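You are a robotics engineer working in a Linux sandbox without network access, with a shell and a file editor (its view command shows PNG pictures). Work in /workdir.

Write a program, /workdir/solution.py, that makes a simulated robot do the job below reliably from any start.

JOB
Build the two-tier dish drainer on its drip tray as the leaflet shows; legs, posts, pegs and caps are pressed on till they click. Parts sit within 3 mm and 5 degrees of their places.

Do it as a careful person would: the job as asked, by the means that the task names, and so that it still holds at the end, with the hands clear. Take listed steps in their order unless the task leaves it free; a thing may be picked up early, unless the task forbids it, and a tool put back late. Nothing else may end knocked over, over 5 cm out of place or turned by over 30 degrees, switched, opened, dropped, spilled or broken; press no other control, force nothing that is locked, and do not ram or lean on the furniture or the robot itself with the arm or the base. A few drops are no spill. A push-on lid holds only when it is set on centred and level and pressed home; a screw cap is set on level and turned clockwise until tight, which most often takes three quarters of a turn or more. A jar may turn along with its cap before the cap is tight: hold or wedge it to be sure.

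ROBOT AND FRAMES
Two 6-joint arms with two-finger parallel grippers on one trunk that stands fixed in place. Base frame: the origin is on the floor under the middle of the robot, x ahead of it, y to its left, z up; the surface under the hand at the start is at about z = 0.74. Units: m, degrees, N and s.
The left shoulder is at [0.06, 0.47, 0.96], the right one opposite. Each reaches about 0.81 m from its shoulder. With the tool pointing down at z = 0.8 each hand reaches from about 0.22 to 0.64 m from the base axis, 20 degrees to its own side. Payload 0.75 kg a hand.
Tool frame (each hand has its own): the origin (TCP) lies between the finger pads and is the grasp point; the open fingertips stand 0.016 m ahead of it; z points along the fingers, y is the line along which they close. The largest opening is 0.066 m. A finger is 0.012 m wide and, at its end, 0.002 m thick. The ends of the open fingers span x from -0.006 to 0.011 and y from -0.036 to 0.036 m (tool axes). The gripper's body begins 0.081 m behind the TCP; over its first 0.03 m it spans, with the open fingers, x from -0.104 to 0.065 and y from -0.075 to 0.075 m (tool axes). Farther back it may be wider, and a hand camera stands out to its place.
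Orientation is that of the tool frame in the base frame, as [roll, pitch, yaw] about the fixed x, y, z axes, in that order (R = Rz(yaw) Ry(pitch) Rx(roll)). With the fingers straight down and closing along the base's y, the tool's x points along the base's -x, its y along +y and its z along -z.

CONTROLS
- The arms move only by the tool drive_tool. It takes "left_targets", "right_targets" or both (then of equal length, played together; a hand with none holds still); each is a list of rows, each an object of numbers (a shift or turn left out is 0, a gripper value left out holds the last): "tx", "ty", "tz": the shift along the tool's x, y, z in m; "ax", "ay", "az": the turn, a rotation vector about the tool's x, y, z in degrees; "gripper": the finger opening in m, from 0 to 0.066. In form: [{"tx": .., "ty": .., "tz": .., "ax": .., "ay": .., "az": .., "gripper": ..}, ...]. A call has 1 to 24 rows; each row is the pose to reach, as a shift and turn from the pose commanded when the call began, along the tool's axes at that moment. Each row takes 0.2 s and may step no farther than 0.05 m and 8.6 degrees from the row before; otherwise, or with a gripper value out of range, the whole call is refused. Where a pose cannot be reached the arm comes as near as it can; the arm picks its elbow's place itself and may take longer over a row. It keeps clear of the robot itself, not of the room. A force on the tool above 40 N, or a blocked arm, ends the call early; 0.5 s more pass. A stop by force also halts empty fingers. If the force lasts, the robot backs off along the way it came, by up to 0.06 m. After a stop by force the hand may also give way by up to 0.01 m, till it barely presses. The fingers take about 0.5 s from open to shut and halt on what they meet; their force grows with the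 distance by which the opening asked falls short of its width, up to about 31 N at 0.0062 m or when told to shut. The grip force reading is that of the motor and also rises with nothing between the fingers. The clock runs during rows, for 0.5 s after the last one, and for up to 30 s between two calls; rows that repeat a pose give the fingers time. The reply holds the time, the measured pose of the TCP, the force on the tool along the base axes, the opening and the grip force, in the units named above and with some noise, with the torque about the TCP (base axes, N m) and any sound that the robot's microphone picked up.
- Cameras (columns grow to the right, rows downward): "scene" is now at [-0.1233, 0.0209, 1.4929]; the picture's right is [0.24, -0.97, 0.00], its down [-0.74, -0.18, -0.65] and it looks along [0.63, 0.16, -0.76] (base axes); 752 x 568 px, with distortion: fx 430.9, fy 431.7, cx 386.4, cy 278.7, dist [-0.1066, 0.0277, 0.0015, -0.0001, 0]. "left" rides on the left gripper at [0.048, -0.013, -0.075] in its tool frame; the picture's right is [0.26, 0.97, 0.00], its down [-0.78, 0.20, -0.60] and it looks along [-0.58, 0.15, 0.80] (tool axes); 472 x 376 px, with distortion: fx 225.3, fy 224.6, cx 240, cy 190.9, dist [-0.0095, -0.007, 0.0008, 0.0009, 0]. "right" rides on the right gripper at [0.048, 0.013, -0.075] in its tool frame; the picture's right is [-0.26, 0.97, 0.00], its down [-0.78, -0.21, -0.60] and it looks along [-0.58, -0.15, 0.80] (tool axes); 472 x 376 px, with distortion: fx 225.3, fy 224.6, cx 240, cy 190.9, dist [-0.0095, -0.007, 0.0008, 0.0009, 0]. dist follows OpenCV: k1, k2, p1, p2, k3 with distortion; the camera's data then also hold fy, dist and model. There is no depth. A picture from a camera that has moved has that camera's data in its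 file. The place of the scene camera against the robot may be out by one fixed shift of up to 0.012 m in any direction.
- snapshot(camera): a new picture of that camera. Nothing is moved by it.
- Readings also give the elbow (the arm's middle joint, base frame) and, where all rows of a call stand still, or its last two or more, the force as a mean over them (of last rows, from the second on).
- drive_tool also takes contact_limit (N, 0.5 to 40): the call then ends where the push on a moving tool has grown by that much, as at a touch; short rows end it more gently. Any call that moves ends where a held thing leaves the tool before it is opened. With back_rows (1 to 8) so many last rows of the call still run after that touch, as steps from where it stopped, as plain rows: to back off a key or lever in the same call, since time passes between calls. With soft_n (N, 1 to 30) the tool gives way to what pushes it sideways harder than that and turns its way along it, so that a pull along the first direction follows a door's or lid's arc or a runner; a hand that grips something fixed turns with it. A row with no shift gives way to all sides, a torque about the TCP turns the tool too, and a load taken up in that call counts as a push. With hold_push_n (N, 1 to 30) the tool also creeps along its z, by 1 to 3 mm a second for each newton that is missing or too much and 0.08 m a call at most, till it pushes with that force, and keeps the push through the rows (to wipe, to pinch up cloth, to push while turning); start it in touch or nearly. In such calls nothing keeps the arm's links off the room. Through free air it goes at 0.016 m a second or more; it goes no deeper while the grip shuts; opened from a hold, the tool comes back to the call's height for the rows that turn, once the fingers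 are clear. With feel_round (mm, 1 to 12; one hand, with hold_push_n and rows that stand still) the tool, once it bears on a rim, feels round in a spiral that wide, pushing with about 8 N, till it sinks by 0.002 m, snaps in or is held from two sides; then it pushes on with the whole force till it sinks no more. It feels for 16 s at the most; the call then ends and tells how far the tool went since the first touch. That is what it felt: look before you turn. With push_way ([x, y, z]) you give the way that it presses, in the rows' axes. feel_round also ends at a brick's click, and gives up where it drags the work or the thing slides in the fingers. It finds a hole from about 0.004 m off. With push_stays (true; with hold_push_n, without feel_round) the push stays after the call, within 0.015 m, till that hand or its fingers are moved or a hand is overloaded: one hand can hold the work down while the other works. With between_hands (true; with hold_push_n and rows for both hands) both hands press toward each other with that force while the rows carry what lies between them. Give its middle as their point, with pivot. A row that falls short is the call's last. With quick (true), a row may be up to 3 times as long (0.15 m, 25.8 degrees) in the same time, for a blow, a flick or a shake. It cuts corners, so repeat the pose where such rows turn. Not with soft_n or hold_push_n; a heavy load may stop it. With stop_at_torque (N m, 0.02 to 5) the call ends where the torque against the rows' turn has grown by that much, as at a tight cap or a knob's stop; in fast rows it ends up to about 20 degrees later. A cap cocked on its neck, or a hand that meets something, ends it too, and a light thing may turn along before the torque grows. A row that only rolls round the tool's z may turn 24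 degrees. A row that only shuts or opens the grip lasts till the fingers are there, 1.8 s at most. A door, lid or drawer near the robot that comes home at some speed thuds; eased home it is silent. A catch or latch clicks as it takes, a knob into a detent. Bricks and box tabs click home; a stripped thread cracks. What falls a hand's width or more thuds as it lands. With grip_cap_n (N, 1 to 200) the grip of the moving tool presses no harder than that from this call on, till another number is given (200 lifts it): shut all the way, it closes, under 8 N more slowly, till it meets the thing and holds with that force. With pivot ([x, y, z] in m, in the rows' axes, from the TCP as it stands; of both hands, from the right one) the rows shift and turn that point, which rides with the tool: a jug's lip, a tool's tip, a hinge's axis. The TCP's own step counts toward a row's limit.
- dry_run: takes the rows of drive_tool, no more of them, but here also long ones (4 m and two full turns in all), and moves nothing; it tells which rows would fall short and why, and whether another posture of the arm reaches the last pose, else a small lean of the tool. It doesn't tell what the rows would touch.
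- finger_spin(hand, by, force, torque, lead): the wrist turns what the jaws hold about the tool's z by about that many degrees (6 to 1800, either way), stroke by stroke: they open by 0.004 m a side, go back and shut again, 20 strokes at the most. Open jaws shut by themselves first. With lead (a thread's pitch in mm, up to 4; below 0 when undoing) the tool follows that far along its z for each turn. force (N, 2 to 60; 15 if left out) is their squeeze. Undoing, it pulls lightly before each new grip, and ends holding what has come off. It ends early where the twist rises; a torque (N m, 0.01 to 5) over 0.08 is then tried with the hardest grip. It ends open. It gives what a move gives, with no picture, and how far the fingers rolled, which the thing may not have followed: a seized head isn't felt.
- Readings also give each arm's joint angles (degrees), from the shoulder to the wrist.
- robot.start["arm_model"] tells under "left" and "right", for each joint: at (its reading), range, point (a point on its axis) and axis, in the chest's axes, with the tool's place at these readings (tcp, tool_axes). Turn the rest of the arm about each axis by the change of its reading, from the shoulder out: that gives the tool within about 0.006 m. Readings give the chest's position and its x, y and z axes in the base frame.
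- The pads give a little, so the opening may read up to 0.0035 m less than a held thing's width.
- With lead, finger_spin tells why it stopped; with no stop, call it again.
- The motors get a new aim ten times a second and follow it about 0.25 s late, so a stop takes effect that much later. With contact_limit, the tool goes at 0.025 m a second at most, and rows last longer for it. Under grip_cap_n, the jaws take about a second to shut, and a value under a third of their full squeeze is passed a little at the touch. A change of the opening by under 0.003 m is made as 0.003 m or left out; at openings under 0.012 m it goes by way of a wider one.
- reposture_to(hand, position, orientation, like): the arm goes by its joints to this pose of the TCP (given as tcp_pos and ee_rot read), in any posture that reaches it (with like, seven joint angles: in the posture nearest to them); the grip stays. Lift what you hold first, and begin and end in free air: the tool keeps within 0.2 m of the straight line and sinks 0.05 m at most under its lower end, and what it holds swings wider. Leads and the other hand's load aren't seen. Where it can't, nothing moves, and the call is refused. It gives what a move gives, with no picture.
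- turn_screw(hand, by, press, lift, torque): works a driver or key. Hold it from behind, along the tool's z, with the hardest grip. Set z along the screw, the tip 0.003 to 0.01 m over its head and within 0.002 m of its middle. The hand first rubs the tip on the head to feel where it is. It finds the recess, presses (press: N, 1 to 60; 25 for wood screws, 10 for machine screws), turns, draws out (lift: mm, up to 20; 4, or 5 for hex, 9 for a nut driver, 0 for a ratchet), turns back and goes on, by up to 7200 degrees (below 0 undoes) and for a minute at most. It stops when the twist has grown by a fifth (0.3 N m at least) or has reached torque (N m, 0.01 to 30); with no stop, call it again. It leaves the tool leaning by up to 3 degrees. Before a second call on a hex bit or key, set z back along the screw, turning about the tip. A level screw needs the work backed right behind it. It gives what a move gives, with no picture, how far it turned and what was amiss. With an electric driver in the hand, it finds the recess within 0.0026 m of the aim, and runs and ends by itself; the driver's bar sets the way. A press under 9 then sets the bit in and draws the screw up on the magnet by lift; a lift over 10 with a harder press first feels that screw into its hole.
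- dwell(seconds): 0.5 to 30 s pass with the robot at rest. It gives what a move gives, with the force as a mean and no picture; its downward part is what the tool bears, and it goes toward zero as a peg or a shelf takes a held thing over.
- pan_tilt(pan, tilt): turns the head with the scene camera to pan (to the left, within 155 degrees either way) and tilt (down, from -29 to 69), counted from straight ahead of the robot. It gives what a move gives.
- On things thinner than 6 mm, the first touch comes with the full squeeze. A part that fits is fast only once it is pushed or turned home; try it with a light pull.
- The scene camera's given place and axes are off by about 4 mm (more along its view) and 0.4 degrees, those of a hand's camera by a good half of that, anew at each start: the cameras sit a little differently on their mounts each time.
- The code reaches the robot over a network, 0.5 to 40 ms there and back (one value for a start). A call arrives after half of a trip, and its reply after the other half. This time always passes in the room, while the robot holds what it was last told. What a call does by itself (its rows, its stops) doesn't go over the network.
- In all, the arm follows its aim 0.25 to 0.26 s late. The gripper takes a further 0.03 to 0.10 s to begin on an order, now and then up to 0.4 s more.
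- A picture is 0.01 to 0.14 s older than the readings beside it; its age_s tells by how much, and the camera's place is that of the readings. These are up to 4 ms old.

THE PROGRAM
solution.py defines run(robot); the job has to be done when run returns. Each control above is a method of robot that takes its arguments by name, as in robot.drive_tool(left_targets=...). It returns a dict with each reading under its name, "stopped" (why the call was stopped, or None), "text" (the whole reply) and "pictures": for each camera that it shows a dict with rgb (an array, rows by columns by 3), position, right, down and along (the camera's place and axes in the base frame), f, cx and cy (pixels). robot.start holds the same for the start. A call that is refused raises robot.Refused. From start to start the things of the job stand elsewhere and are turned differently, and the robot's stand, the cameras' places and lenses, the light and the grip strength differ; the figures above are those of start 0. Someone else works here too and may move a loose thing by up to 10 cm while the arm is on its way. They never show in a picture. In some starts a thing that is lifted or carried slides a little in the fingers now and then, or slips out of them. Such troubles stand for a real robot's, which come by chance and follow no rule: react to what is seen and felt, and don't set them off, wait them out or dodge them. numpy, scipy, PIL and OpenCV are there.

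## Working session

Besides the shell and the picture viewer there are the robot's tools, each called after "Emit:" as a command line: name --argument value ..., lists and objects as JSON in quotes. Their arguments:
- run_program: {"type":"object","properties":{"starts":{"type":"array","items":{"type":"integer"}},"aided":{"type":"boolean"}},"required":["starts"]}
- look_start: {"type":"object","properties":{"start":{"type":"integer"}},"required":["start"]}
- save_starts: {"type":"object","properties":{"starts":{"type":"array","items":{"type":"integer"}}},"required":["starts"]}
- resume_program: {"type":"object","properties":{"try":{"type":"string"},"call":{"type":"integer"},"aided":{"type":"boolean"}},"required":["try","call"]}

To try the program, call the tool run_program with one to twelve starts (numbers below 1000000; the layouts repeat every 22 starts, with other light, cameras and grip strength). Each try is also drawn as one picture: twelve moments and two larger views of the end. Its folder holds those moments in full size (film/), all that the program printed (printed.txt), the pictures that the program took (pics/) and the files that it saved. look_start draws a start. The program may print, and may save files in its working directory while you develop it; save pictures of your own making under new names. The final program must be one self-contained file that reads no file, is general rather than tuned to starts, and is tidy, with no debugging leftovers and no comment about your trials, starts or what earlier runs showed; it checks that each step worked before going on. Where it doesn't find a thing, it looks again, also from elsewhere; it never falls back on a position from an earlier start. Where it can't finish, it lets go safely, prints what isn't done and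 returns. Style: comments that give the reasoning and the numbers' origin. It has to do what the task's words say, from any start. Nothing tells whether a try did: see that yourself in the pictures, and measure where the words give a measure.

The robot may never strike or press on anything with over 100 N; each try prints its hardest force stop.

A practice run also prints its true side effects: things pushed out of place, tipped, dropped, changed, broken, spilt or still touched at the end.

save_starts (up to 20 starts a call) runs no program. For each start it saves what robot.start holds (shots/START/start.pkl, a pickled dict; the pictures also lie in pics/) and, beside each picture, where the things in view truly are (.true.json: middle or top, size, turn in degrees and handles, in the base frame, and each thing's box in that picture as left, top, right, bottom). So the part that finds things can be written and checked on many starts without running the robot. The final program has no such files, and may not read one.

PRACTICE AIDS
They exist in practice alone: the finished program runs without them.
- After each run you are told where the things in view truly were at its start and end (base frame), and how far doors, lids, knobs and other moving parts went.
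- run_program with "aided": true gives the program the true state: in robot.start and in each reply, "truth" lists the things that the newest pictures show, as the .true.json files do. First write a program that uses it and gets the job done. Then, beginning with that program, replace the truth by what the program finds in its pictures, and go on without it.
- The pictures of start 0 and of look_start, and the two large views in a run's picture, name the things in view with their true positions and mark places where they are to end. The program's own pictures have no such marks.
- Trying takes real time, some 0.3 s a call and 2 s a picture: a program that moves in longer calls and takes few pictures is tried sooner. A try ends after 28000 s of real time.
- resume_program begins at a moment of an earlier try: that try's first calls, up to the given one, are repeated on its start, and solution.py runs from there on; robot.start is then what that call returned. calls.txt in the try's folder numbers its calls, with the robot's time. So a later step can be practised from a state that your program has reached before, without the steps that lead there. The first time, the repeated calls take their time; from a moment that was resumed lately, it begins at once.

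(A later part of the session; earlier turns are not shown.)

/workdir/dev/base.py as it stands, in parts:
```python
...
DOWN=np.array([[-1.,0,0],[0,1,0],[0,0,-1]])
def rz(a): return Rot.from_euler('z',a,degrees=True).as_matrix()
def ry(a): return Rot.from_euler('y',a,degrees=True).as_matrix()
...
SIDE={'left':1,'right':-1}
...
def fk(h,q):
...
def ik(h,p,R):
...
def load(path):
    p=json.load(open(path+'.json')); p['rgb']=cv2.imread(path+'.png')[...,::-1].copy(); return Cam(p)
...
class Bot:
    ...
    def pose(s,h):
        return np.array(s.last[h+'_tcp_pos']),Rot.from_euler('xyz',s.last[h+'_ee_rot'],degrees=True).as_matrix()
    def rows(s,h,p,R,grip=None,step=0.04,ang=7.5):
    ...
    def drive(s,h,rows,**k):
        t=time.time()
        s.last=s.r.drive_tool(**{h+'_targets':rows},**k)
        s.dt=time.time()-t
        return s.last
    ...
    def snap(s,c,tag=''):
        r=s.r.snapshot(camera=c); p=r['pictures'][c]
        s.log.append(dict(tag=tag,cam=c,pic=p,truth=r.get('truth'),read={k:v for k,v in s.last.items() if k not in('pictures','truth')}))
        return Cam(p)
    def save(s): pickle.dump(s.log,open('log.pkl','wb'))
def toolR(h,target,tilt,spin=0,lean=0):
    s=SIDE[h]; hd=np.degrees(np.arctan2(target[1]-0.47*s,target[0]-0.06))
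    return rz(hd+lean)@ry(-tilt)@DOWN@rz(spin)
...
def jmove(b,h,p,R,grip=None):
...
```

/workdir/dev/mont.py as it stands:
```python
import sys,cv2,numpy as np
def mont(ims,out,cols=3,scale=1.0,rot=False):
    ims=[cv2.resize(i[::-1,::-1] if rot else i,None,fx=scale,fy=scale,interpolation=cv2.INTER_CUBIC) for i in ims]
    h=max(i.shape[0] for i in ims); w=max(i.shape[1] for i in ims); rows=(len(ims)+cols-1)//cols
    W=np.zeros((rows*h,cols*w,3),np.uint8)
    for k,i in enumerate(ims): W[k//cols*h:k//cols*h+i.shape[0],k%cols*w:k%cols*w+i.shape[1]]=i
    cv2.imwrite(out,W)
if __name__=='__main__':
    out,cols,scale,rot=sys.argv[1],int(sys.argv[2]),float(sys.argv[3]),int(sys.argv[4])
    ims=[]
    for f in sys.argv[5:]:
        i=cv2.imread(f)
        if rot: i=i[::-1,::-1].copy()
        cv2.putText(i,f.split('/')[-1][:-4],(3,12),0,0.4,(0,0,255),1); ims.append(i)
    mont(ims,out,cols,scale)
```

```bash
cd /workdir; cat > solution.py <<'E'
import sys,os
sys.path.insert(0,'/workdir/dev')
from base import *
def run(robot):
    b=Bot(robot); rec=[]
    for h in SIDE: jmove(b,h,[0.35,0.45*SIDE[h],1.0],DOWN)
    if robot.start['head pan, tilt'][0]>10:
        # pictures of the left gripper from the right camera
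        for spin,tilt in ((0,0),(90,0),(-90,0),(0,45),(45,20)):
            jmove(b,'left',[0.38,0.14,0.93],rz(-45)@ry(-tilt)@DOWN@rz(spin))
            if spin==0 and tilt==0: jmove(b,'right',[0.34,-0.10,1.0],rz(80)@ry(-62)@DOWN)
            b.snap('right','grip'); b.snap('scene','grip')
        jmove(b,'right',[0.35,-0.45,1.0],DOWN); b.save(); return
    h='right'; R=toolR(h,[.55,-.75],25); p=np.array([.5,-.75,.83])
    jmove(b,h,p+[0,0,.1],R)
    b.last=robot.reposture_to(hand=h,position=list(p),orientation=list(Rot.from_matrix(R).as_euler('xyz',degrees=True)))
    cmd=ik(h,p,R)[0]
    def go(qs,tag,**k):
        nonlocal cmd
        p0,R0=fk(h,cmd); rows=[]
        for q in qs:
            a,A=fk(h,q); rows.append(dict(zip(('tx','ty','tz','ax','ay','az'),map(float,np.r_[R0.T@(a-p0),Rot.from_matrix(R0.T@A).as_rotvec(degrees=True)])),gripper=0.0))
        b.drive(h,rows,**k); cmd=np.array(qs[-1]); pp,RR=b.pose(h)
        rec.append(dict(tag=tag,cmd=cmd.copy(),q=ik(h,pp,RR)[0],p=pp,F=b.last[h+'_contact_force'],M=b.last[h+'_wrist_torque'],stop=b.last['stopped'],t=b.last['time']))
    q0=cmd.copy()
    for a in [3,-3,3,-3,0]: go([q0+a*.5,q0+a],'big')
    for a in list(np.arange(-.25,-1.6,-.25))+list(np.arange(-1.25,1.3,.25)): go([q0+a],'small')
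    for a in range(3): go([cmd],'still')
    b.snap('scene')
    for z in (0.78,0.76,0.75,0.745,0.74,0.735,0.73,0.725,0.72,0.715,0.72,0.73,0.74,0.76,0.78):
        go([ik(h,[p[0],p[1],z],R)[0]]*3 if z<0.779 or len(rec)>40 else [ik(h,[p[0],p[1],.81],R)[0],ik(h,[p[0],p[1],z],R)[0]],'press')
        if b.last['stopped']: print(b.last['text']); break
    pickle.dump(rec,open('rec.pkl','wb'))
E
```

```text
(no output)
```

Emit:
run_program --starts '[0,4,20]'

```text
start 0: the program ran to its end; ended at 29 s after 19 calls; force stops 0; side effects: none; picture: runs/007_start0/film.png
truly, at the start (base frame, m): drip tray middle [0.491, 0.179, 0.751], turned -91.0 degrees; cutlery cup middle [0.644, 0.093, 0.783], turned 125.0 degrees; plate tier middle [0.403, 0.526, 0.761], turned 126.0 degrees; glass tier middle [0.441, -0.165, 0.761], turned -87.0 degrees; short leg middle [0.656, 0.198, 0.75], turned 177.0 degrees; long post middle [0.629, 0.491, 0.801], turned -92.0 degrees; corner cap middle [0.3, 0.1, 0.751], turned 44.0 degrees; short leg middle [0.335, 0.199, 0.75], turned 133.0 degrees; long post middle [0.626, 0.433, 0.801], turned -92.0 degrees; corner cap middle [0.372, 0.257, 0.751], turned -95.0 degrees; short leg middle [0.271, 0.313, 0.75], turned 4.0 degrees; long post middle [0.623, 0.375, 0.801], turned -92.0 degrees; corner cap middle [0.314, -0.02, 0.751], turned -174.0 degrees; short leg middle [0.347, 0.308, 0.75], turned -21.0 degrees; long post middle [0.621, 0.317, 0.801], turned -92.0 degrees; corner cap middle [0.26, -0.028, 0.751], turned -169.0 degrees
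truly, at the end (base frame, m): drip tray middle [0.491, 0.179, 0.751], turned -91.0 degrees; cutlery cup middle [0.644, 0.093, 0.783], turned 125.0 degrees; plate tier middle [0.403, 0.526, 0.761], turned 126.0 degrees; glass tier middle [0.441, -0.165, 0.761], turned -87.0 degrees; short leg middle [0.656, 0.198, 0.75], turned 177.0 degrees; long post middle [0.629, 0.491, 0.801], turned -92.0 degrees; corner cap middle [0.3, 0.1, 0.751], turned 44.0 degrees; short leg middle [0.335, 0.199, 0.75], turned 133.0 degrees; long post middle [0.626, 0.433, 0.801], turned -92.0 degrees; corner cap middle [0.372, 0.257, 0.751], turned -95.0 degrees; short leg middle [0.271, 0.313, 0.75], turned 4.0 degrees; long post middle [0.623, 0.375, 0.801], turned -92.0 degrees; corner cap middle [0.314, -0.02, 0.751], turned -174.0 degrees; short leg middle [0.347, 0.308, 0.75], turned -21.0 degrees; long post middle [0.621, 0.317, 0.801], turned -92.0 degrees; corner cap middle [0.26, -0.028, 0.751], turned -169.0 degrees
left jmove [0.35 0.45 1.  ] [  4. -12. 114.  -0.  77.   4.] err mm [ 0.9 -2.1 -1.9] deg [-0.3  0.4  0.5] 1.3s
right jmove [ 0.35 -0.45  1.  ] [  4. -12. 114.   0.  77.   4.] err mm [-0.6  1.4 -1.4] deg [1.1 0.3 0.1] 2.5s
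left jmove [0.38 0.14 0.93] [46. 23. 83.  0. 74.  1.] err mm [-4.1  5.1 -0.4] deg [ 0.9 -0.1  0.2] 2.3s
right jmove [ 0.34 -0.1   1.  ] [  38.    1.  122.   87.   36. -109.] err mm [ 2.4 -2.1  2.5] deg [-0.5 -1.  -0.4] 5.5s
left jmove [0.38 0.14 0.93] [ 46.  23.  83.  -0.  74. -89.] err mm [ 1.3 -0.6  0.2] deg [-0.1 -0.5 -0.1] 3.1s
left jmove [0.38 0.14 0.93] [46. 23. 83. -0. 74. 91.] err mm [0.4 0.5 0.2] deg [ 0.   0.  -0.8] 4.6s
left jmove [0.38 0.14 0.93] [ 46.   4. 124.  -7.   7.   8.] err mm [ 1.9  1.6 -3.6] deg [0.5 0.7 1. ] 2.0s
left jmove [0.38 0.14 0.93] [ 46.  11. 103.  -0.  46. -44.] err mm [-2.8  2.3  2.7] deg [-0.4 -0.7  0.3] 1.7s
right jmove [ 0.35 -0.45  1.  ] [  4. -12. 114.   0.  77.   4.] err mm [ -1.1   2.1 -11.3] deg [1.  1.4 0.5] 4.7s

start 4: the program crashed; ended at 10 s after 6 calls; force stops 0; side effects: none; picture: runs/007_start4/film.png
truly, at the start (base frame, m): drip tray middle [0.491, 0.034, 0.751], turned -91.0 degrees; cutlery cup middle [0.52, -0.505, 0.783], turned -85.0 degrees; plate tier middle [0.349, 0.346, 0.761], turned -89.0 degrees; glass tier middle [0.44, -0.302, 0.761], turned -90.0 degrees; short leg middle [0.332, 0.162, 0.75], turned 52.0 degrees; long post middle [0.495, 0.428, 0.801], turned -59.0 degrees; corner cap middle [0.637, -0.041, 0.751], turned 50.0 degrees; short leg middle [0.264, 0.112, 0.75], turned -101.0 degrees; long post middle [0.525, 0.379, 0.801], turned -59.0 degrees; corner cap middle [0.309, 0.036, 0.751], turned -60.0 degrees; short leg middle [0.354, -0.15, 0.75], turned 174.0 degrees; long post middle [0.555, 0.329, 0.801], turned -59.0 degrees; corner cap middle [0.368, -0.029, 0.751], turned -168.0 degrees; short leg middle [0.295, -0.075, 0.75], turned 16.0 degrees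; long post middle [0.585, 0.279, 0.801], turned -59.0 degrees; corner cap middle [0.33, -0.194, 0.751], turned -148.0 degrees
truly, at the end (base frame, m): drip tray middle [0.491, 0.034, 0.751], turned -91.0 degrees; cutlery cup middle [0.52, -0.505, 0.783], turned -85.0 degrees; plate tier middle [0.349, 0.346, 0.761], turned -89.0 degrees; glass tier middle [0.44, -0.302, 0.761], turned -90.0 degrees; short leg middle [0.332, 0.162, 0.75], turned 52.0 degrees; long post middle [0.495, 0.428, 0.801], turned -59.0 degrees; corner cap middle [0.637, -0.041, 0.751], turned 50.0 degrees; short leg middle [0.264, 0.112, 0.75], turned -101.0 degrees; long post middle [0.525, 0.379, 0.801], turned -59.0 degrees; corner cap middle [0.309, 0.036, 0.751], turned -60.0 degrees; short leg middle [0.354, -0.15, 0.75], turned 174.0 degrees; long post middle [0.555, 0.329, 0.801], turned -59.0 degrees; corner cap middle [0.368, -0.029, 0.751], turned -168.0 degrees; short leg middle [0.295, -0.075, 0.75], turned 16.0 degrees; long post middle [0.585, 0.279, 0.801], turned -59.0 degrees; corner cap middle [0.33, -0.194, 0.751], turned -148.0 degrees
left jmove [0.35 0.45 1.  ] [  4. -12. 114.  -0.  77.   4.] err mm [ 1.5 -2.4 -1.5] deg [-0.8  0.5  0.1] 2.1s
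right jmove [ 0.35 -0.45  1.  ] [  4. -12. 114.   0.  77.   4.] err mm [ 0.8  2.2 -3.7] deg [ 1.   0.5 -0.2] 2.6s
right jmove [ 0.5  -0.75  0.93] [-33.  20.  92.   2.  43.  -4.] err mm [-5.1  4.3 -5.7] deg [1.4 0.4 0. ] 2.4s
Traceback (most recent call last):
  File "solution.py", line 26, in run
    for a in [3,-3,3,-3,0]: go([q0+a*.5,q0+a],'big')
                            ~~^^^^^^^^^^^^^^^^^^^^^^
  File "solution.py", line 23, in go
    b.drive(h,rows,**k); cmd=np.array(qs[-1]); pp,RR=b.pose(h)
    ~~~~~~~^^^^^^^^^^^^
  File "/workdir/dev/base.py", line 69, in drive
    s.last=s.r.drive_tool(**{h+'_targets':rows},**k)
           ~~~~~~~~~~~~~~^^^^^^^^^^^^^^^^^^^^^^^^^^^
Refused: row 1 steps farther than a row can; nothing moved

start 20: the program crashed; ended at 9 s after 6 calls; force stops 0; side effects: none; picture: runs/007_start20/film.png
truly, at the start (base frame, m): drip tray middle [0.49, 0.02, 0.751], turned -90.0 degrees; cutlery cup middle [0.653, -0.298, 0.783], turned -43.0 degrees; plate tier middle [0.439, 0.349, 0.761], turned -90.0 degrees; glass tier middle [0.455, -0.403, 0.761], turned -89.0 degrees; short leg middle [0.297, -0.124, 0.75], turned 34.0 degrees; long post middle [0.609, 0.44, 0.801], turned -93.0 degrees; corner cap middle [0.332, -0.309, 0.751], turned 125.0 degrees; short leg middle [0.301, -0.025, 0.75], turned 145.0 degrees; long post middle [0.606, 0.382, 0.801], turned -93.0 degrees; corner cap middle [0.617, 0.038, 0.751], turned -4.0 degrees; short leg middle [0.291, 0.201, 0.75], turned 94.0 degrees; long post middle [0.603, 0.325, 0.801], turned -93.0 degrees; corner cap middle [0.3, 0.029, 0.751], turned 137.0 degrees; short leg middle [0.377, -0.072, 0.75], turned 82.0 degrees; long post middle [0.6, 0.267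, 0.801], turned -93.0 degrees; corner cap middle [0.368, 0.047, 0.751], turned 151.0 degrees
truly, at the end (base frame, m): drip tray middle [0.49, 0.02, 0.751], turned -90.0 degrees; cutlery cup middle [0.653, -0.298, 0.783], turned -43.0 degrees; plate tier middle [0.439, 0.349, 0.761], turned -90.0 degrees; glass tier middle [0.455, -0.403, 0.761], turned -89.0 degrees; short leg middle [0.297, -0.124, 0.75], turned 34.0 degrees; long post middle [0.609, 0.44, 0.801], turned -93.0 degrees; corner cap middle [0.332, -0.309, 0.751], turned 125.0 degrees; short leg middle [0.301, -0.025, 0.75], turned 145.0 degrees; long post middle [0.606, 0.382, 0.801], turned -93.0 degrees; corner cap middle [0.617, 0.038, 0.751], turned -4.0 degrees; short leg middle [0.291, 0.201, 0.75], turned 94.0 degrees; long post middle [0.603, 0.325, 0.801], turned -93.0 degrees; corner cap middle [0.3, 0.029, 0.751], turned 137.0 degrees; short leg middle [0.377, -0.072, 0.75], turned 82.0 degrees; long post middle [0.6, 0.267, 0.801], turned -93.0 degrees; corner cap middle [0.368, 0.047, 0.751], turned 151.0 degrees
left jmove [0.35 0.45 1.  ] [  4. -12. 114.  -0.  77.   4.] err mm [ 3.6 -2.4 -1.2] deg [-0.5  0.2  0.1] 1.6s
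right jmove [ 0.35 -0.45  1.  ] [  4. -12. 114.   0.  77.   4.] err mm [ 0.4  3.4 -0.4] deg [ 0.9  0.2 -0.2] 2.4s
right jmove [ 0.5  -0.75  0.93] [-33.  20.  92.   2.  43.  -4.] err mm [-1.9  3.7 -0.3] deg [1.2 0.4 0.1] 2.3s
Traceback (most recent call last):
  File "solution.py", line 26, in run
    for a in [3,-3,3,-3,0]: go([q0+a*.5,q0+a],'big')
                            ~~^^^^^^^^^^^^^^^^^^^^^^
  File "solution.py", line 23, in go
    b.drive(h,rows,**k); cmd=np.array(qs[-1]); pp,RR=b.pose(h)
    ~~~~~~~^^^^^^^^^^^^
  File "/workdir/dev/base.py", line 69, in drive
    s.last=s.r.drive_tool(**{h+'_targets':rows},**k)
           ~~~~~~~~~~~~~~^^^^^^^^^^^^^^^^^^^^^^^^^^^
Refused: row 1 steps farther than a row can; nothing moved
```

```bash
cd /workdir; python3 -c "
import pickle,numpy as np
np.set_printoptions(suppress=True,precision=2,linewidth=160)
for st in (4,20):
  for r in pickle.load(open(f'runs/007_start{st}/rec.pkl','rb')):
    if st==4 or r['tag']!='small': print(r['tag'],r['cmd'][[0]],'lag',r['cmd']-r['q'],(r['p']*1e3).round(1) if r['tag']=='press' else '',r['F'],r['M'],r['stop'] or '')
  print(r['q'])
"; python3 dev/mont.py /tmp/a.png 3 1.1 1 $(ls runs/007_start0/pics/*right.png | tail -n +2)
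```

```text
Traceback (most recent call last):
  File "<string>", line 5, in <module>
    for r in pickle.load(open(f'runs/007_start{st}/rec.pkl','rb')):
                         ~~~~^^^^^^^^^^^^^^^^^^^^^^^^^^^^^^^^^^^^
FileNotFoundError: [Errno 2] No such file or directory: 'runs/007_start4/rec.pkl'
```

View /tmp/a.png

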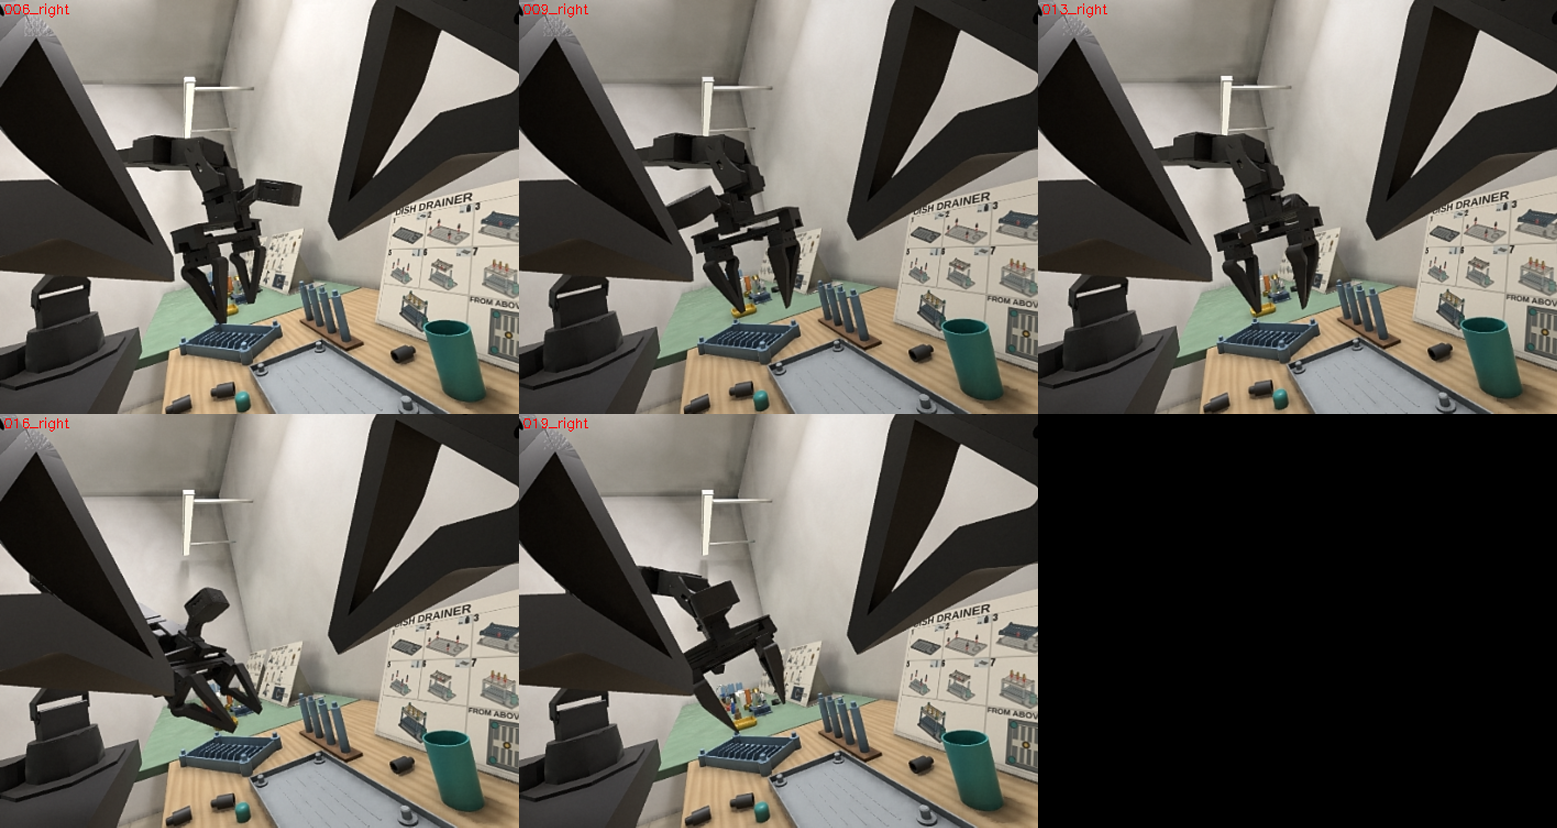

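```bash
cd /workdir; ls; ls runs dev src; cat solution.py; cat src/a_geometry.py
```

```text
dev
pics
runs
shots
solution.py
src
start0
tools_truth.py
dev:
__pycache__
base.py
dims.py
fitfinger.py
fitfinger2.py
lib.py
models0.py
mont.py
t1.py
t2.py
t3.py

runs:
003_start0
004_start0
005_start0
006_start0
006_start1
006_start4
006_start8
007_start0
007_start20
007_start4

src:
a_geometry.py
b_shapes.py
c_vision.py
import sys,os
sys.path.insert(0,'/workdir/dev')
from base import *
def run(robot):
    b=Bot(robot); rec=[]
    for h in SIDE: jmove(b,h,[0.35,0.45*SIDE[h],1.0],DOWN)
    if robot.start['head pan, tilt'][0]>10:
        # pictures of the left gripper from the right camera
        for spin,tilt in ((0,0),(90,0),(-90,0),(0,45),(45,20)):
            jmove(b,'left',[0.38,0.14,0.93],rz(-45)@ry(-tilt)@DOWN@rz(spin))
            if spin==0 and tilt==0: jmove(b,'right',[0.34,-0.10,1.0],rz(80)@ry(-62)@DOWN)
            b.snap('right','grip'); b.snap('scene','grip')
        jmove(b,'right',[0.35,-0.45,1.0],DOWN); b.save(); return
    h='right'; R=toolR(h,[.55,-.75],25); p=np.array([.5,-.75,.83])
    jmove(b,h,p+[0,0,.1],R)
    b.last=robot.reposture_to(hand=h,position=list(p),orientation=list(Rot.from_matrix(R).as_euler('xyz',degrees=True)))
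    cmd=ik(h,p,R)[0]
    def go(qs,tag,**k):
        nonlocal cmd
        p0,R0=fk(h,cmd); rows=[]
        for q in qs:
            a,A=fk(h,q); rows.append(dict(zip(('tx','ty','tz','ax','ay','az'),map(float,np.r_[R0.T@(a-p0),Rot.from_matrix(R0.T@A).as_rotvec(degrees=True)])),gripper=0.0))
        b.drive(h,rows,**k); cmd=np.array(qs[-1]); pp,RR=b.pose(h)
        rec.append(dict(tag=tag,cmd=cmd.copy(),q=ik(h,pp,RR)[0],p=pp,F=b.last[h+'_contact_force'],M=b.last[h+'_wrist_torque'],stop=b.last['stopped'],t=b.last['time']))
    q0=cmd.copy()
    for a in [3,-3,3,-3,0]: go([q0+a*.5,q0+a],'big')
    for a in list(np.arange(-.25,-1.6,-.25))+list(np.arange(-1.25,1.3,.25)): go([q0+a],'small')
    for a in range(3): go([cmd],'still')
    b.snap('scene')
    for z in (0.78,0.76,0.75,0.745,0.74,0.735,0.73,0.725,0.72,0.715,0.72,0.73,0.74,0.76,0.78):
        go([ik(h,[p[0],p[1],z],R)[0]]*3 if z<0.779 or len(rec)>40 else [ik(h,[p[0],p[1],.81],R)[0],ik(h,[p[0],p[1],z],R)[0]],'press')
        if b.last['stopped']: print(b.last['text']); break
    pickle.dump(rec,open('rec.pkl','wb'))
import itertools

import cv2
import numpy as np
from scipy import ndimage
from scipy.optimize import least_squares
from scipy.spatial import cKDTree
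from scipy.spatial.transform import Rotation

MM = 0.001
DEG = np.pi / 180
UP = np.array([0.0, 0.0, 1.0])


# ---------------------------------------------------------------- poses (4 x 4 matrices)

def unit(v):
    v = np.asarray(v, float)
    return v / np.linalg.norm(v, axis=-1, keepdims=True)


def turn(axis, degrees):
    """Rotation matrix about "x", "y" or "z"."""
    c, s = np.cos(degrees * DEG), np.sin(degrees * DEG)
    return np.array({"x": [[1, 0, 0], [0, c, -s], [0, s, c]],
                     "y": [[c, 0, s], [0, 1, 0], [-s, 0, c]],
                     "z": [[c, -s, 0], [s, c, 0], [0, 0, 1]]}[axis], float)


def pose(p=(0, 0, 0), R=np.eye(3)):
    T = np.eye(4)
    T[:3, :3], T[:3, 3] = R, p
    return T


def inv(T):
    return pose(-T[:3, :3].T @ T[:3, 3], T[:3, :3].T)


def apply(T, points):
    return np.asarray(points, float) @ T[:3, :3].T + T[:3, 3]


def shifted(T, by):
    return pose(T[:3, 3] + by, T[:3, :3])


def from_six(v):
    """Pose from a shift and a rotation vector (radians)."""
    return pose(v[:3], cv2.Rodrigues(np.array(v[3:], float))[0])


def to_six(T):
    return np.r_[T[:3, 3], Rotation.from_matrix(T[:3, :3]).as_rotvec()]


def heading(v):
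    return np.arctan2(v[1], v[0]) / DEG


def level(degrees):
    """Level unit vector with this heading."""
    return np.array([np.cos(degrees * DEG), np.sin(degrees * DEG), 0.0])


def wrap(degrees, period=360):
    return (degrees + period / 2) % period - period / 2


def angle(a, b):
    return np.arccos(np.clip(unit(a) @ unit(b), -1, 1)) / DEG


def swing(a, b):
    """The shortest rotation that takes direction a to direction b."""
    axis = np.cross(unit(a), unit(b))
    return from_six(np.r_[0, 0, 0, axis / max(np.linalg.norm(axis), 1e-12) * angle(a, b) * DEG])[:3, :3]
```

```bash
cd /workdir; cat src/b_shapes.py src/c_vision.py
```

```text
# ---------------------------------------------------------------- shapes

class Shape:
    """What a camera can see of a part: straight edges, and bodies of revolution about z (in mm).

    lines: (from, to, wall, dark). Where a level face meets an upright one, `wall` is the
        upright one's normal and `dark` is -1 if it lies below the edge, +1 if above: lit from
        above it is the darker one, which tells an edge from its parallel neighbours.
    rounds: (x, y, profile), the profile a list of (radius, z) that runs up the outside.
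    boxes: (low corner, high corner); they only hide what lies behind them.
    """

    def __init__(self, lines=(), rounds=(), boxes=()):
        self.lines = [(np.array(a) * MM, np.array(b) * MM, np.array(wall), dark) for a, b, wall, dark in lines]
        self.rounds = [(np.array([x, y, 0.0]) * MM, np.array(p, float) * MM) for x, y, p in rounds]
        self.boxes = np.array(boxes, float).reshape(-1, 2, 3) * MM
        self.drums = np.array([(c[0], c[1], min(a[0], b[0]), a[1], b[1]) for c, p in self.rounds
                               for a, b in zip(p, p[1:]) if b[1] - a[1] > MM]).reshape(-1, 5)

    def edges(self, eye, focal, spacing, upright):
        """Rows (point, tangent, way to the dark side or 0), about `spacing` pixels apart."""
        rows = [np.zeros((0, 9))]

        def straight(a, b, dark=0):
            way, middle = b - a, (a + b) / 2 - eye
            far, length = np.sqrt(middle @ middle), np.sqrt(way @ way)
            across = np.sqrt(max(length ** 2 - (way @ middle / far) ** 2, 0))
            n = int(min(across * focal / max(far, 0.05) / spacing + 0.5, 70))
            if n:
                rows.append(np.c_[a + (np.arange(n)[:, None] + 0.5) / n * way,
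                                  np.tile(np.r_[way / length, 0, 0, dark], (n, 1))])

        for a, b, wall, dark in self.lines:
            straight(a, b, dark * (wall @ (eye - a) > 0 and eye[2] > a[2]))
        for centre, profile in self.rounds:
            e = eye - centre
            run = np.diff(profile, axis=0)
            normal = unit(run[:, ::-1] * (1, -1))
            reach = np.hypot(e[0], e[1])
            # A face is seen where normal_r * reach * cos(bearing) exceeds this.
            limit = normal[:, 0] * profile[:-1, 0] + normal[:, 1] * (profile[:-1, 1] - e[2])
            for i in range(len(run)):
                if abs(limit[i]) < normal[i, 0] * reach:
                    for side in (1, -1):
                        out = level(heading(e) + side * np.arccos(limit[i] / normal[i, 0] / reach) / DEG)
                        straight(*(centre + r * out + z * UP for r, z in profile[i:i + 2]))
            for i in range(1, len(run)):
                r, z = profile[i]
                far = max(np.hypot(reach, e[2] - z), 0.03)
                n = int(np.clip(2 * np.pi * r * focal / far / spacing * 1.3, 8, 80))
                a = np.arange(n) * 2 * np.pi / n
                out, zero = np.c_[np.cos(a), np.sin(a), np.zeros(n)], np.zeros(n)
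                below, above = (normal[k, 0] * (out @ e) > limit[k] for k in (i - 1, i))
                crease = below & above & (normal[i - 1] @ normal[i] < 0.6)
                dark = upright * crease * (run[i, 1] if normal[i, 1] < normal[i - 1, 1] else -run[i - 1, 1])
                ring = np.c_[centre + r * out + z * UP, -out[:, 1], out[:, 0], zero, zero, zero, np.sign(dark)]
                rows.append(ring[(below != above) | crease])
        return np.vstack(rows)

    def hides(self, eye, points, grow=-0.3 * MM):
        """Which of these points lie behind the shape (or inside it), seen from the eye."""
        ray = points - eye
        ray[np.abs(ray) < 1e-9] = 1e-9
        hidden = np.zeros(len(points), bool)
        if len(self.boxes):
            a = (self.boxes[:, None, 0] - grow - eye) / ray
            b = (self.boxes[:, None, 1] + grow - eye) / ray
            enter, leave = np.minimum(a, b).max(2), np.maximum(a, b).min(2)
            hidden |= ((enter < leave) & (enter < 1) & (leave > 0)).any(0)
        if len(self.drums):
            off = eye[:2] - self.drums[:, :2]
            qa, qb = (ray[:, :2] ** 2).sum(1), off @ ray[:, :2].T
            root = qb ** 2 - qa * ((off ** 2).sum(1) - (self.drums[:, 2] + grow) ** 2)[:, None]
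            half = np.sqrt(np.maximum(root, 0))
            a = (self.drums[:, 3:4] - grow - eye[2]) / ray[:, 2]
            b = (self.drums[:, 4:5] + grow - eye[2]) / ray[:, 2]
            enter = np.maximum((-qb - half) / qa, np.minimum(a, b))
            leave = np.minimum((half - qb) / qa, np.maximum(a, b))
            hidden |= ((enter < leave) & (enter < 1) & (leave > 0)).any(0)
        return hidden


def rectangle(x, y, z, outward=1, dark=0):
    """The four edges of a level rectangle, on walls that face outward (1) or inward (-1)."""
    corners = np.array([(x, y, z), (-x, y, z), (-x, -y, z), (x, -y, z)], float)
    return [(a, b, outward * np.cross(b - a, UP), dark) for a, b in zip(corners, np.roll(corners, -1, 0))]


def walls(x, y, thick, z0, z1):
    """Four walls round a rectangle whose outer half sizes are x and y."""
    return [((-x, y - thick, z0), (x, y, z1)), ((-x, -y, z0), (x, thick - y, z1)),
            ((x - thick, -y, z0), (x, y, z1)), ((-x, -y, z0), (thick - x, y, z1))]


def spigot(radius, z0, z1, chamfer=1.5):
    return [(radius, z0), (radius, z1 - chamfer), (radius - chamfer, z1), (0, z1)]
# ---------------------------------------------------------------- pictures

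def hull_of_finger():
    """One finger as convex pieces (tool axes, y from its pad), fitted to its outline."""
    wedge = [(10.4, 0, 15.3), (0, 0, 16.8), (-22, 21.5, -36), (15.6, 22.3, -21), (14, 5, -37), (-27, 7.7, -60)]
    a = np.arange(12) * np.pi / 6
    knuckle = [(20 + 9 * np.cos(t), y, -49.7 + 9 * np.sin(t)) for t in a for y in (7.5, 26.1)]
    root = [(24, 7.5, -52), (24, 27, -52), (28, 7.5, -70), (28, 27, -70), (-27, 8, -60), (-25, 9, -80),
            (-22, 27, -50), (14, 5, -37)]
    return [np.array(piece) * MM for piece in (wedge, knuckle, root)]


FINGER = hull_of_finger()
TURN_WEIGHT = 11.0   # ten degrees between two edges' directions count as two pixels between them


class View:
    """One picture with its lens; all geometry in it is in the camera's own frame."""

    def __init__(self, picture):
        self.rgb = np.ascontiguousarray(picture["rgb"], np.uint8)
        self.focal = np.array([picture["f"], picture.get("fy", picture["f"])])
        self.centre = np.array([picture["cx"], picture["cy"]])
        self.lens = np.array(picture.get("dist", np.zeros(5)), float)
        u, _, v = np.linalg.svd(np.array([picture[k] for k in ("right", "down", "along")], float).T)
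        self.pose = pose(picture["position"], u @ v)
        self.free = np.ones(self.rgb.shape[:2], np.uint8)
        self.tree = None

    def project(self, points):
        x, y = np.moveaxis(points[..., :2] / np.maximum(points[..., 2:], 1e-3), -1, 0)
        r = np.minimum(x * x + y * y, 3.0)
        k1, k2, p1, p2, k3 = self.lens
        bend = 1 + r * (k1 + r * (k2 + r * k3))
        return np.stack([x * bend + 2 * p1 * x * y + p2 * (r + 2 * x * x),
                         y * bend + 2 * p2 * x * y + p1 * (r + 2 * y * y)], -1) * self.focal + self.centre

    def rays(self, pixels):
        K = np.array([[self.focal[0], 0, self.centre[0]], [0, self.focal[1], self.centre[1]], [0, 0, 1]])
        xy = cv2.undistortPoints(np.array(pixels, float).reshape(-1, 1, 2), K, self.lens)[:, 0]
        return np.c_[xy, np.ones(len(xy))]

    def on_level(self, pixels, z):
        """Where these pixels lie (base frame) if they are at height z."""
        rays = self.rays(pixels) @ self.pose[:3, :3].T
        return self.pose[:3, 3] + rays * (z - self.pose[2, 3]) / np.minimum(rays[:, 2:], -1e-3)

    def cover(self, points, margin=3):
        """Marks the convex body with these corners as hiding what is behind it."""
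        points = points[points[:, 2] > 0.004]
        if len(points) > 2:
            hull = cv2.convexHull(np.clip(self.project(points), -3000, 3000).round().astype(np.int32))
            cv2.fillConvexPoly(self.free, hull, 0)
            cv2.polylines(self.free, [hull], True, 0, 2 * margin)

    def shows(self, points):
        u, v = self.project(points).round().astype(int).T
        rows, columns = self.free.shape
        inside = (points[:, 2] > 0.01) & (u > 2) & (v > 2) & (u < columns - 3) & (v < rows - 3)
        return inside & (self.free[np.clip(v, 0, rows - 1), np.clip(u, 0, columns - 1)] > 0)

    def find_edges(self):
        """Edge points to a fraction of a pixel, indexed by place and direction."""
        if self.tree is not None:
            return
        # The root lifts the dark tones, in which legs and fingers differ.
        image = cv2.GaussianBlur(255 * (self.rgb.astype(np.float32) / 255) ** 0.75, (0, 0), 0.8)
        gx, gy = (cv2.Scharr(image, cv2.CV_32F, *d) / 32 for d in ((1, 0), (0, 1)))
        xx, xy, yy = (gx * gx).mean(2), (gx * gy).mean(2), (gy * gy).mean(2)
        way = 0.5 * np.arctan2(2 * xy, xx - yy)
        size = np.sqrt(0.5 * (xx + yy + np.hypot(xx - yy, 2 * xy)))
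        noise = max(float(np.percentile(size, 25)), 0.35)
        dx, dy = (np.int16(64 * size * f(way)) for f in (np.cos, np.sin))
        v, u = np.nonzero(cv2.Canny(dx, dy, 64 * 2.2 * noise, 64 * 4.5 * noise, L2gradient=True))
        way = way[v, u]
        normal = np.c_[np.cos(way), np.sin(way)]
        before, after = (ndimage.map_coordinates(size, [v + s * normal[:, 1], u + s * normal[:, 0]], order=1)
                         for s in (-1, 1))
        peak = 0.5 * (before - after) / np.minimum(before + after - 2 * size[v, u], -1e-6)
        self.edge_at = np.c_[u, v] + np.clip(peak, -0.7, 0.7)[:, None] * normal
        brighter = normal[:, 0] * gx[v, u].sum(1) + normal[:, 1] * gy[v, u].sum(1)
        self.edge_normal, self.edge_size = normal * np.where(brighter < 0, -1, 1)[:, None], size[v, u]
        self.tree = cKDTree(np.c_[self.edge_at, TURN_WEIGHT * self.edge_normal])
        # For 16 directions: how near each pixel is to a clear edge of that direction (0 to 1).
        way = np.arctan2(self.edge_normal[:, 1], self.edge_normal[:, 0]) / DEG
        self.near = np.zeros((16,) + self.free.shape, np.float32)
        for k in range(16):
            chosen = np.abs(wrap(way - 22.5 * k)) < 18
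            self.near[k, v[chosen], u[chosen]] = np.minimum(self.edge_size[chosen] / 5, 1)
            self.near[k] = cv2.GaussianBlur(cv2.dilate(self.near[k], np.ones((3, 3), np.uint8)), (0, 0), 1.2)

    def visible(self, T, parts, blockers=(), spacing=4.0):
        """The edges to be seen of parts [(shape, pose in the frame T)], in that frame.

        blockers: (shape, pose in the camera's frame) of other things that may be in the way.
        """
        found = []
        for shape, where in parts:
            upright = (self.pose @ T @ where)[2, 2] > 0.9
            rows = shape.edges(inv(T @ where)[:3, 3], self.focal[0], spacing, upright)
            found.append(np.c_[apply(where, rows[:, :3]), rows[:, 3:6] @ where[:3, :3].T,
                               rows[:, 6:] @ where[:3, :3].T])
        found = np.vstack(found)
        found = found[self.shows(apply(T, found[:, :3]))]
        for shape, where, grow in ([(s, T @ w, -0.3 * MM) for s, w in parts]
                                   + [(s, w, 1.5 * MM) for s, w in blockers]):
            back = inv(where)
            found = found[~shape.hides(back[:3, 3], apply(back @ T, found[:, :3]), grow)]
        return found

    def outline(self, T, edges):
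        """Pixels of these edges, their normals (to the bright side), and where that side is known."""
        pixels, ahead, dark = (self.project(apply(T, edges[:, :3] + step))
                               for step in (0, 1e-4 * edges[:, 3:6], 1e-4 * edges[:, 6:]))
        normal = unit((ahead - pixels)[:, ::-1] * (1, -1) + 1e-12)
        side = ((dark - pixels) * normal).sum(1)
        return pixels, normal * np.where(side > 0, -1, 1)[:, None], side != 0

    def match(self, T, edges, within):
        """For each edge point the distance to the picture's nearest like edge, and its slope by T."""
        pixels, normal, sided = self.outline(T, edges)
        (gap, index), (other_gap, other) = (
            self.tree.query(np.c_[pixels, s * TURN_WEIGHT * normal], distance_upper_bound=within + 2.5)
            for s in (1, -1))
        swap = ~sided & (other_gap < gap)
        found = np.isfinite(gap) | swap
        index = np.where(found, np.where(swap, other, index), 0)
        error = np.where(found, ((self.edge_at[index] - pixels) * normal).sum(1), 1e3)
        seen = apply(T, edges[:, :3])
        pull = normal * self.focal / seen[:, 2:]
        pull = np.c_[pull, -(pull * seen[:, :2]).sum(1) / seen[:, 2]] @ T[:3, :3]
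        return error, np.c_[pull, np.cross(edges[:, :3], pull)]

    def settle(self, T, edges, prior, widths):
        """Gauss-Newton on the edges' distances, with a Tukey weight that narrows step by step."""
        expected, stiffness = prior
        for width in widths:
            error, slope = self.match(T, edges, width)
            weight = np.maximum(1 - (error / width) ** 2, 0) ** 2
            # Neighbouring points err alike, so each counts as if it were good to 1 pixel only.
            known = (slope.T * weight) @ slope
            step = np.linalg.solve(known + stiffness, slope.T @ (weight * error)
                                   - stiffness @ to_six(inv(expected) @ T))
            T = T @ from_six(step)
        return T, known, np.exp(-0.5 * (error / 0.8) ** 2).mean()

    def fit(self, parts, expected, spread, blockers=(), tries=8):
        """Fits the pose of parts in the camera's frame to the picture's edges.

        spread: covariance of the shift and turn by which `expected` may be off, in its own axes.
        """
        self.find_edges()
        spread = np.diag(np.square(spread)) if np.ndim(spread) == 1 else spread
        prior = (expected, np.linalg.inv(spread))
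        edges = self.visible(expected, parts, blockers)
        if len(edges) < 12:
            return Fit(expected, np.zeros((6, 6)), 0.0, len(edges))
        few = edges[::max(1, len(edges) // 200)]

        def tried(start, widths):
            T, _, share = self.settle(start, few, prior, widths)
            off = to_six(inv(expected) @ T)
            return share - 0.003 * off @ prior[1] @ off, T

        best = max((tried(T, (8, 6, 5, 4, 3, 2.5, 2, 2)) for T in self.guesses(expected, spread, few, tries)),
                   key=lambda b: b[0])
        # A fit may hang on a neighbouring edge: shake it along the ways that it is least sure of.
        root = np.linalg.cholesky(spread)
        slope = self.match(best[1], few, 2)[1] @ root
        sizes, ways = np.linalg.eigh(slope.T @ slope / len(few))
        for size, way in zip(sizes, ways.T):
            if np.sqrt(max(size, 0)) > 0.8:
                shake = root @ way * 2.2 / np.sqrt(size)
                best = max([best] + [tried(best[1] @ from_six(s * shake), (3, 3, 2.5, 2, 2)) for s in (1, -1)],
                           key=lambda b: b[0])
        T = best[1]
        for widths in ((3, 2.5, 2), (2, 1.6, 1.6, 1.6)):
            edges = self.visible(T, parts, blockers, 3.0)
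            if len(edges) < 12:
                return Fit(expected, np.zeros((6, 6)), 0.0, len(edges))
            T, known, share = self.settle(T, edges, prior, widths)
        return Fit(T, known, share, len(edges))

    def guesses(self, expected, spread, edges, count):
        """Starting poses: the likeliest ways to be off, each scored by the edges that it meets."""
        pixels, normal, sided = self.outline(expected, edges)
        root = np.linalg.cholesky(spread)
        moves = np.array([self.project(apply(expected @ from_six(1e-2 * v), edges[:, :3])) - pixels
                          for v in root.T]) * 1e2
        ways, sizes, _ = np.linalg.svd(moves.reshape(6, -1) / np.sqrt(len(edges)), full_matrices=False)
        # A grid about 3 pixels fine, out to 3 standard deviations, along the four main ways.
        fine = max(3.0, (np.prod(np.maximum(6 * sizes[:4], 3.0)) / 6000) ** 0.25)
        axes = [np.arange(-int(3 * s / fine), int(3 * s / fine) + 1) * fine / s for s in sizes[:4]]
        grid = np.array(list(itertools.product(*axes))) @ ways[:, :4].T
        grid = grid[np.linalg.norm(grid, axis=1) < 3.3]
        moved = pixels + (grid @ moves.reshape(6, -1)).reshape(len(grid), -1, 2)
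        u, v = (np.clip(moved[..., k].round().astype(int), 0, self.free.shape[1 - k] - 1) for k in (0, 1))
        way = np.round(np.arctan2(normal[:, 1], normal[:, 0]) / np.pi * 8).astype(int) % 16
        near = np.maximum(self.near[way, v, u], self.near[(way + 8) % 16, v, u] * ~sided)
        chosen = []
        for i in np.argsort(0.004 * (grid ** 2).sum(1) - near.mean(1))[:200]:
            if len(chosen) < count and all(np.abs(moved[i] - moved[k]).mean() > 2.0 for k in chosen):
                chosen.append(i)
        return [expected] + [expected @ from_six(root @ grid[i]) for i in chosen]


class Fit:
    """A fitted pose, the information the picture gave on it, and the share found of `count` edge points."""

    def __init__(self, T, known, share, count):
        self.pose, self.known, self.share, self.count = T, known, share, count
```

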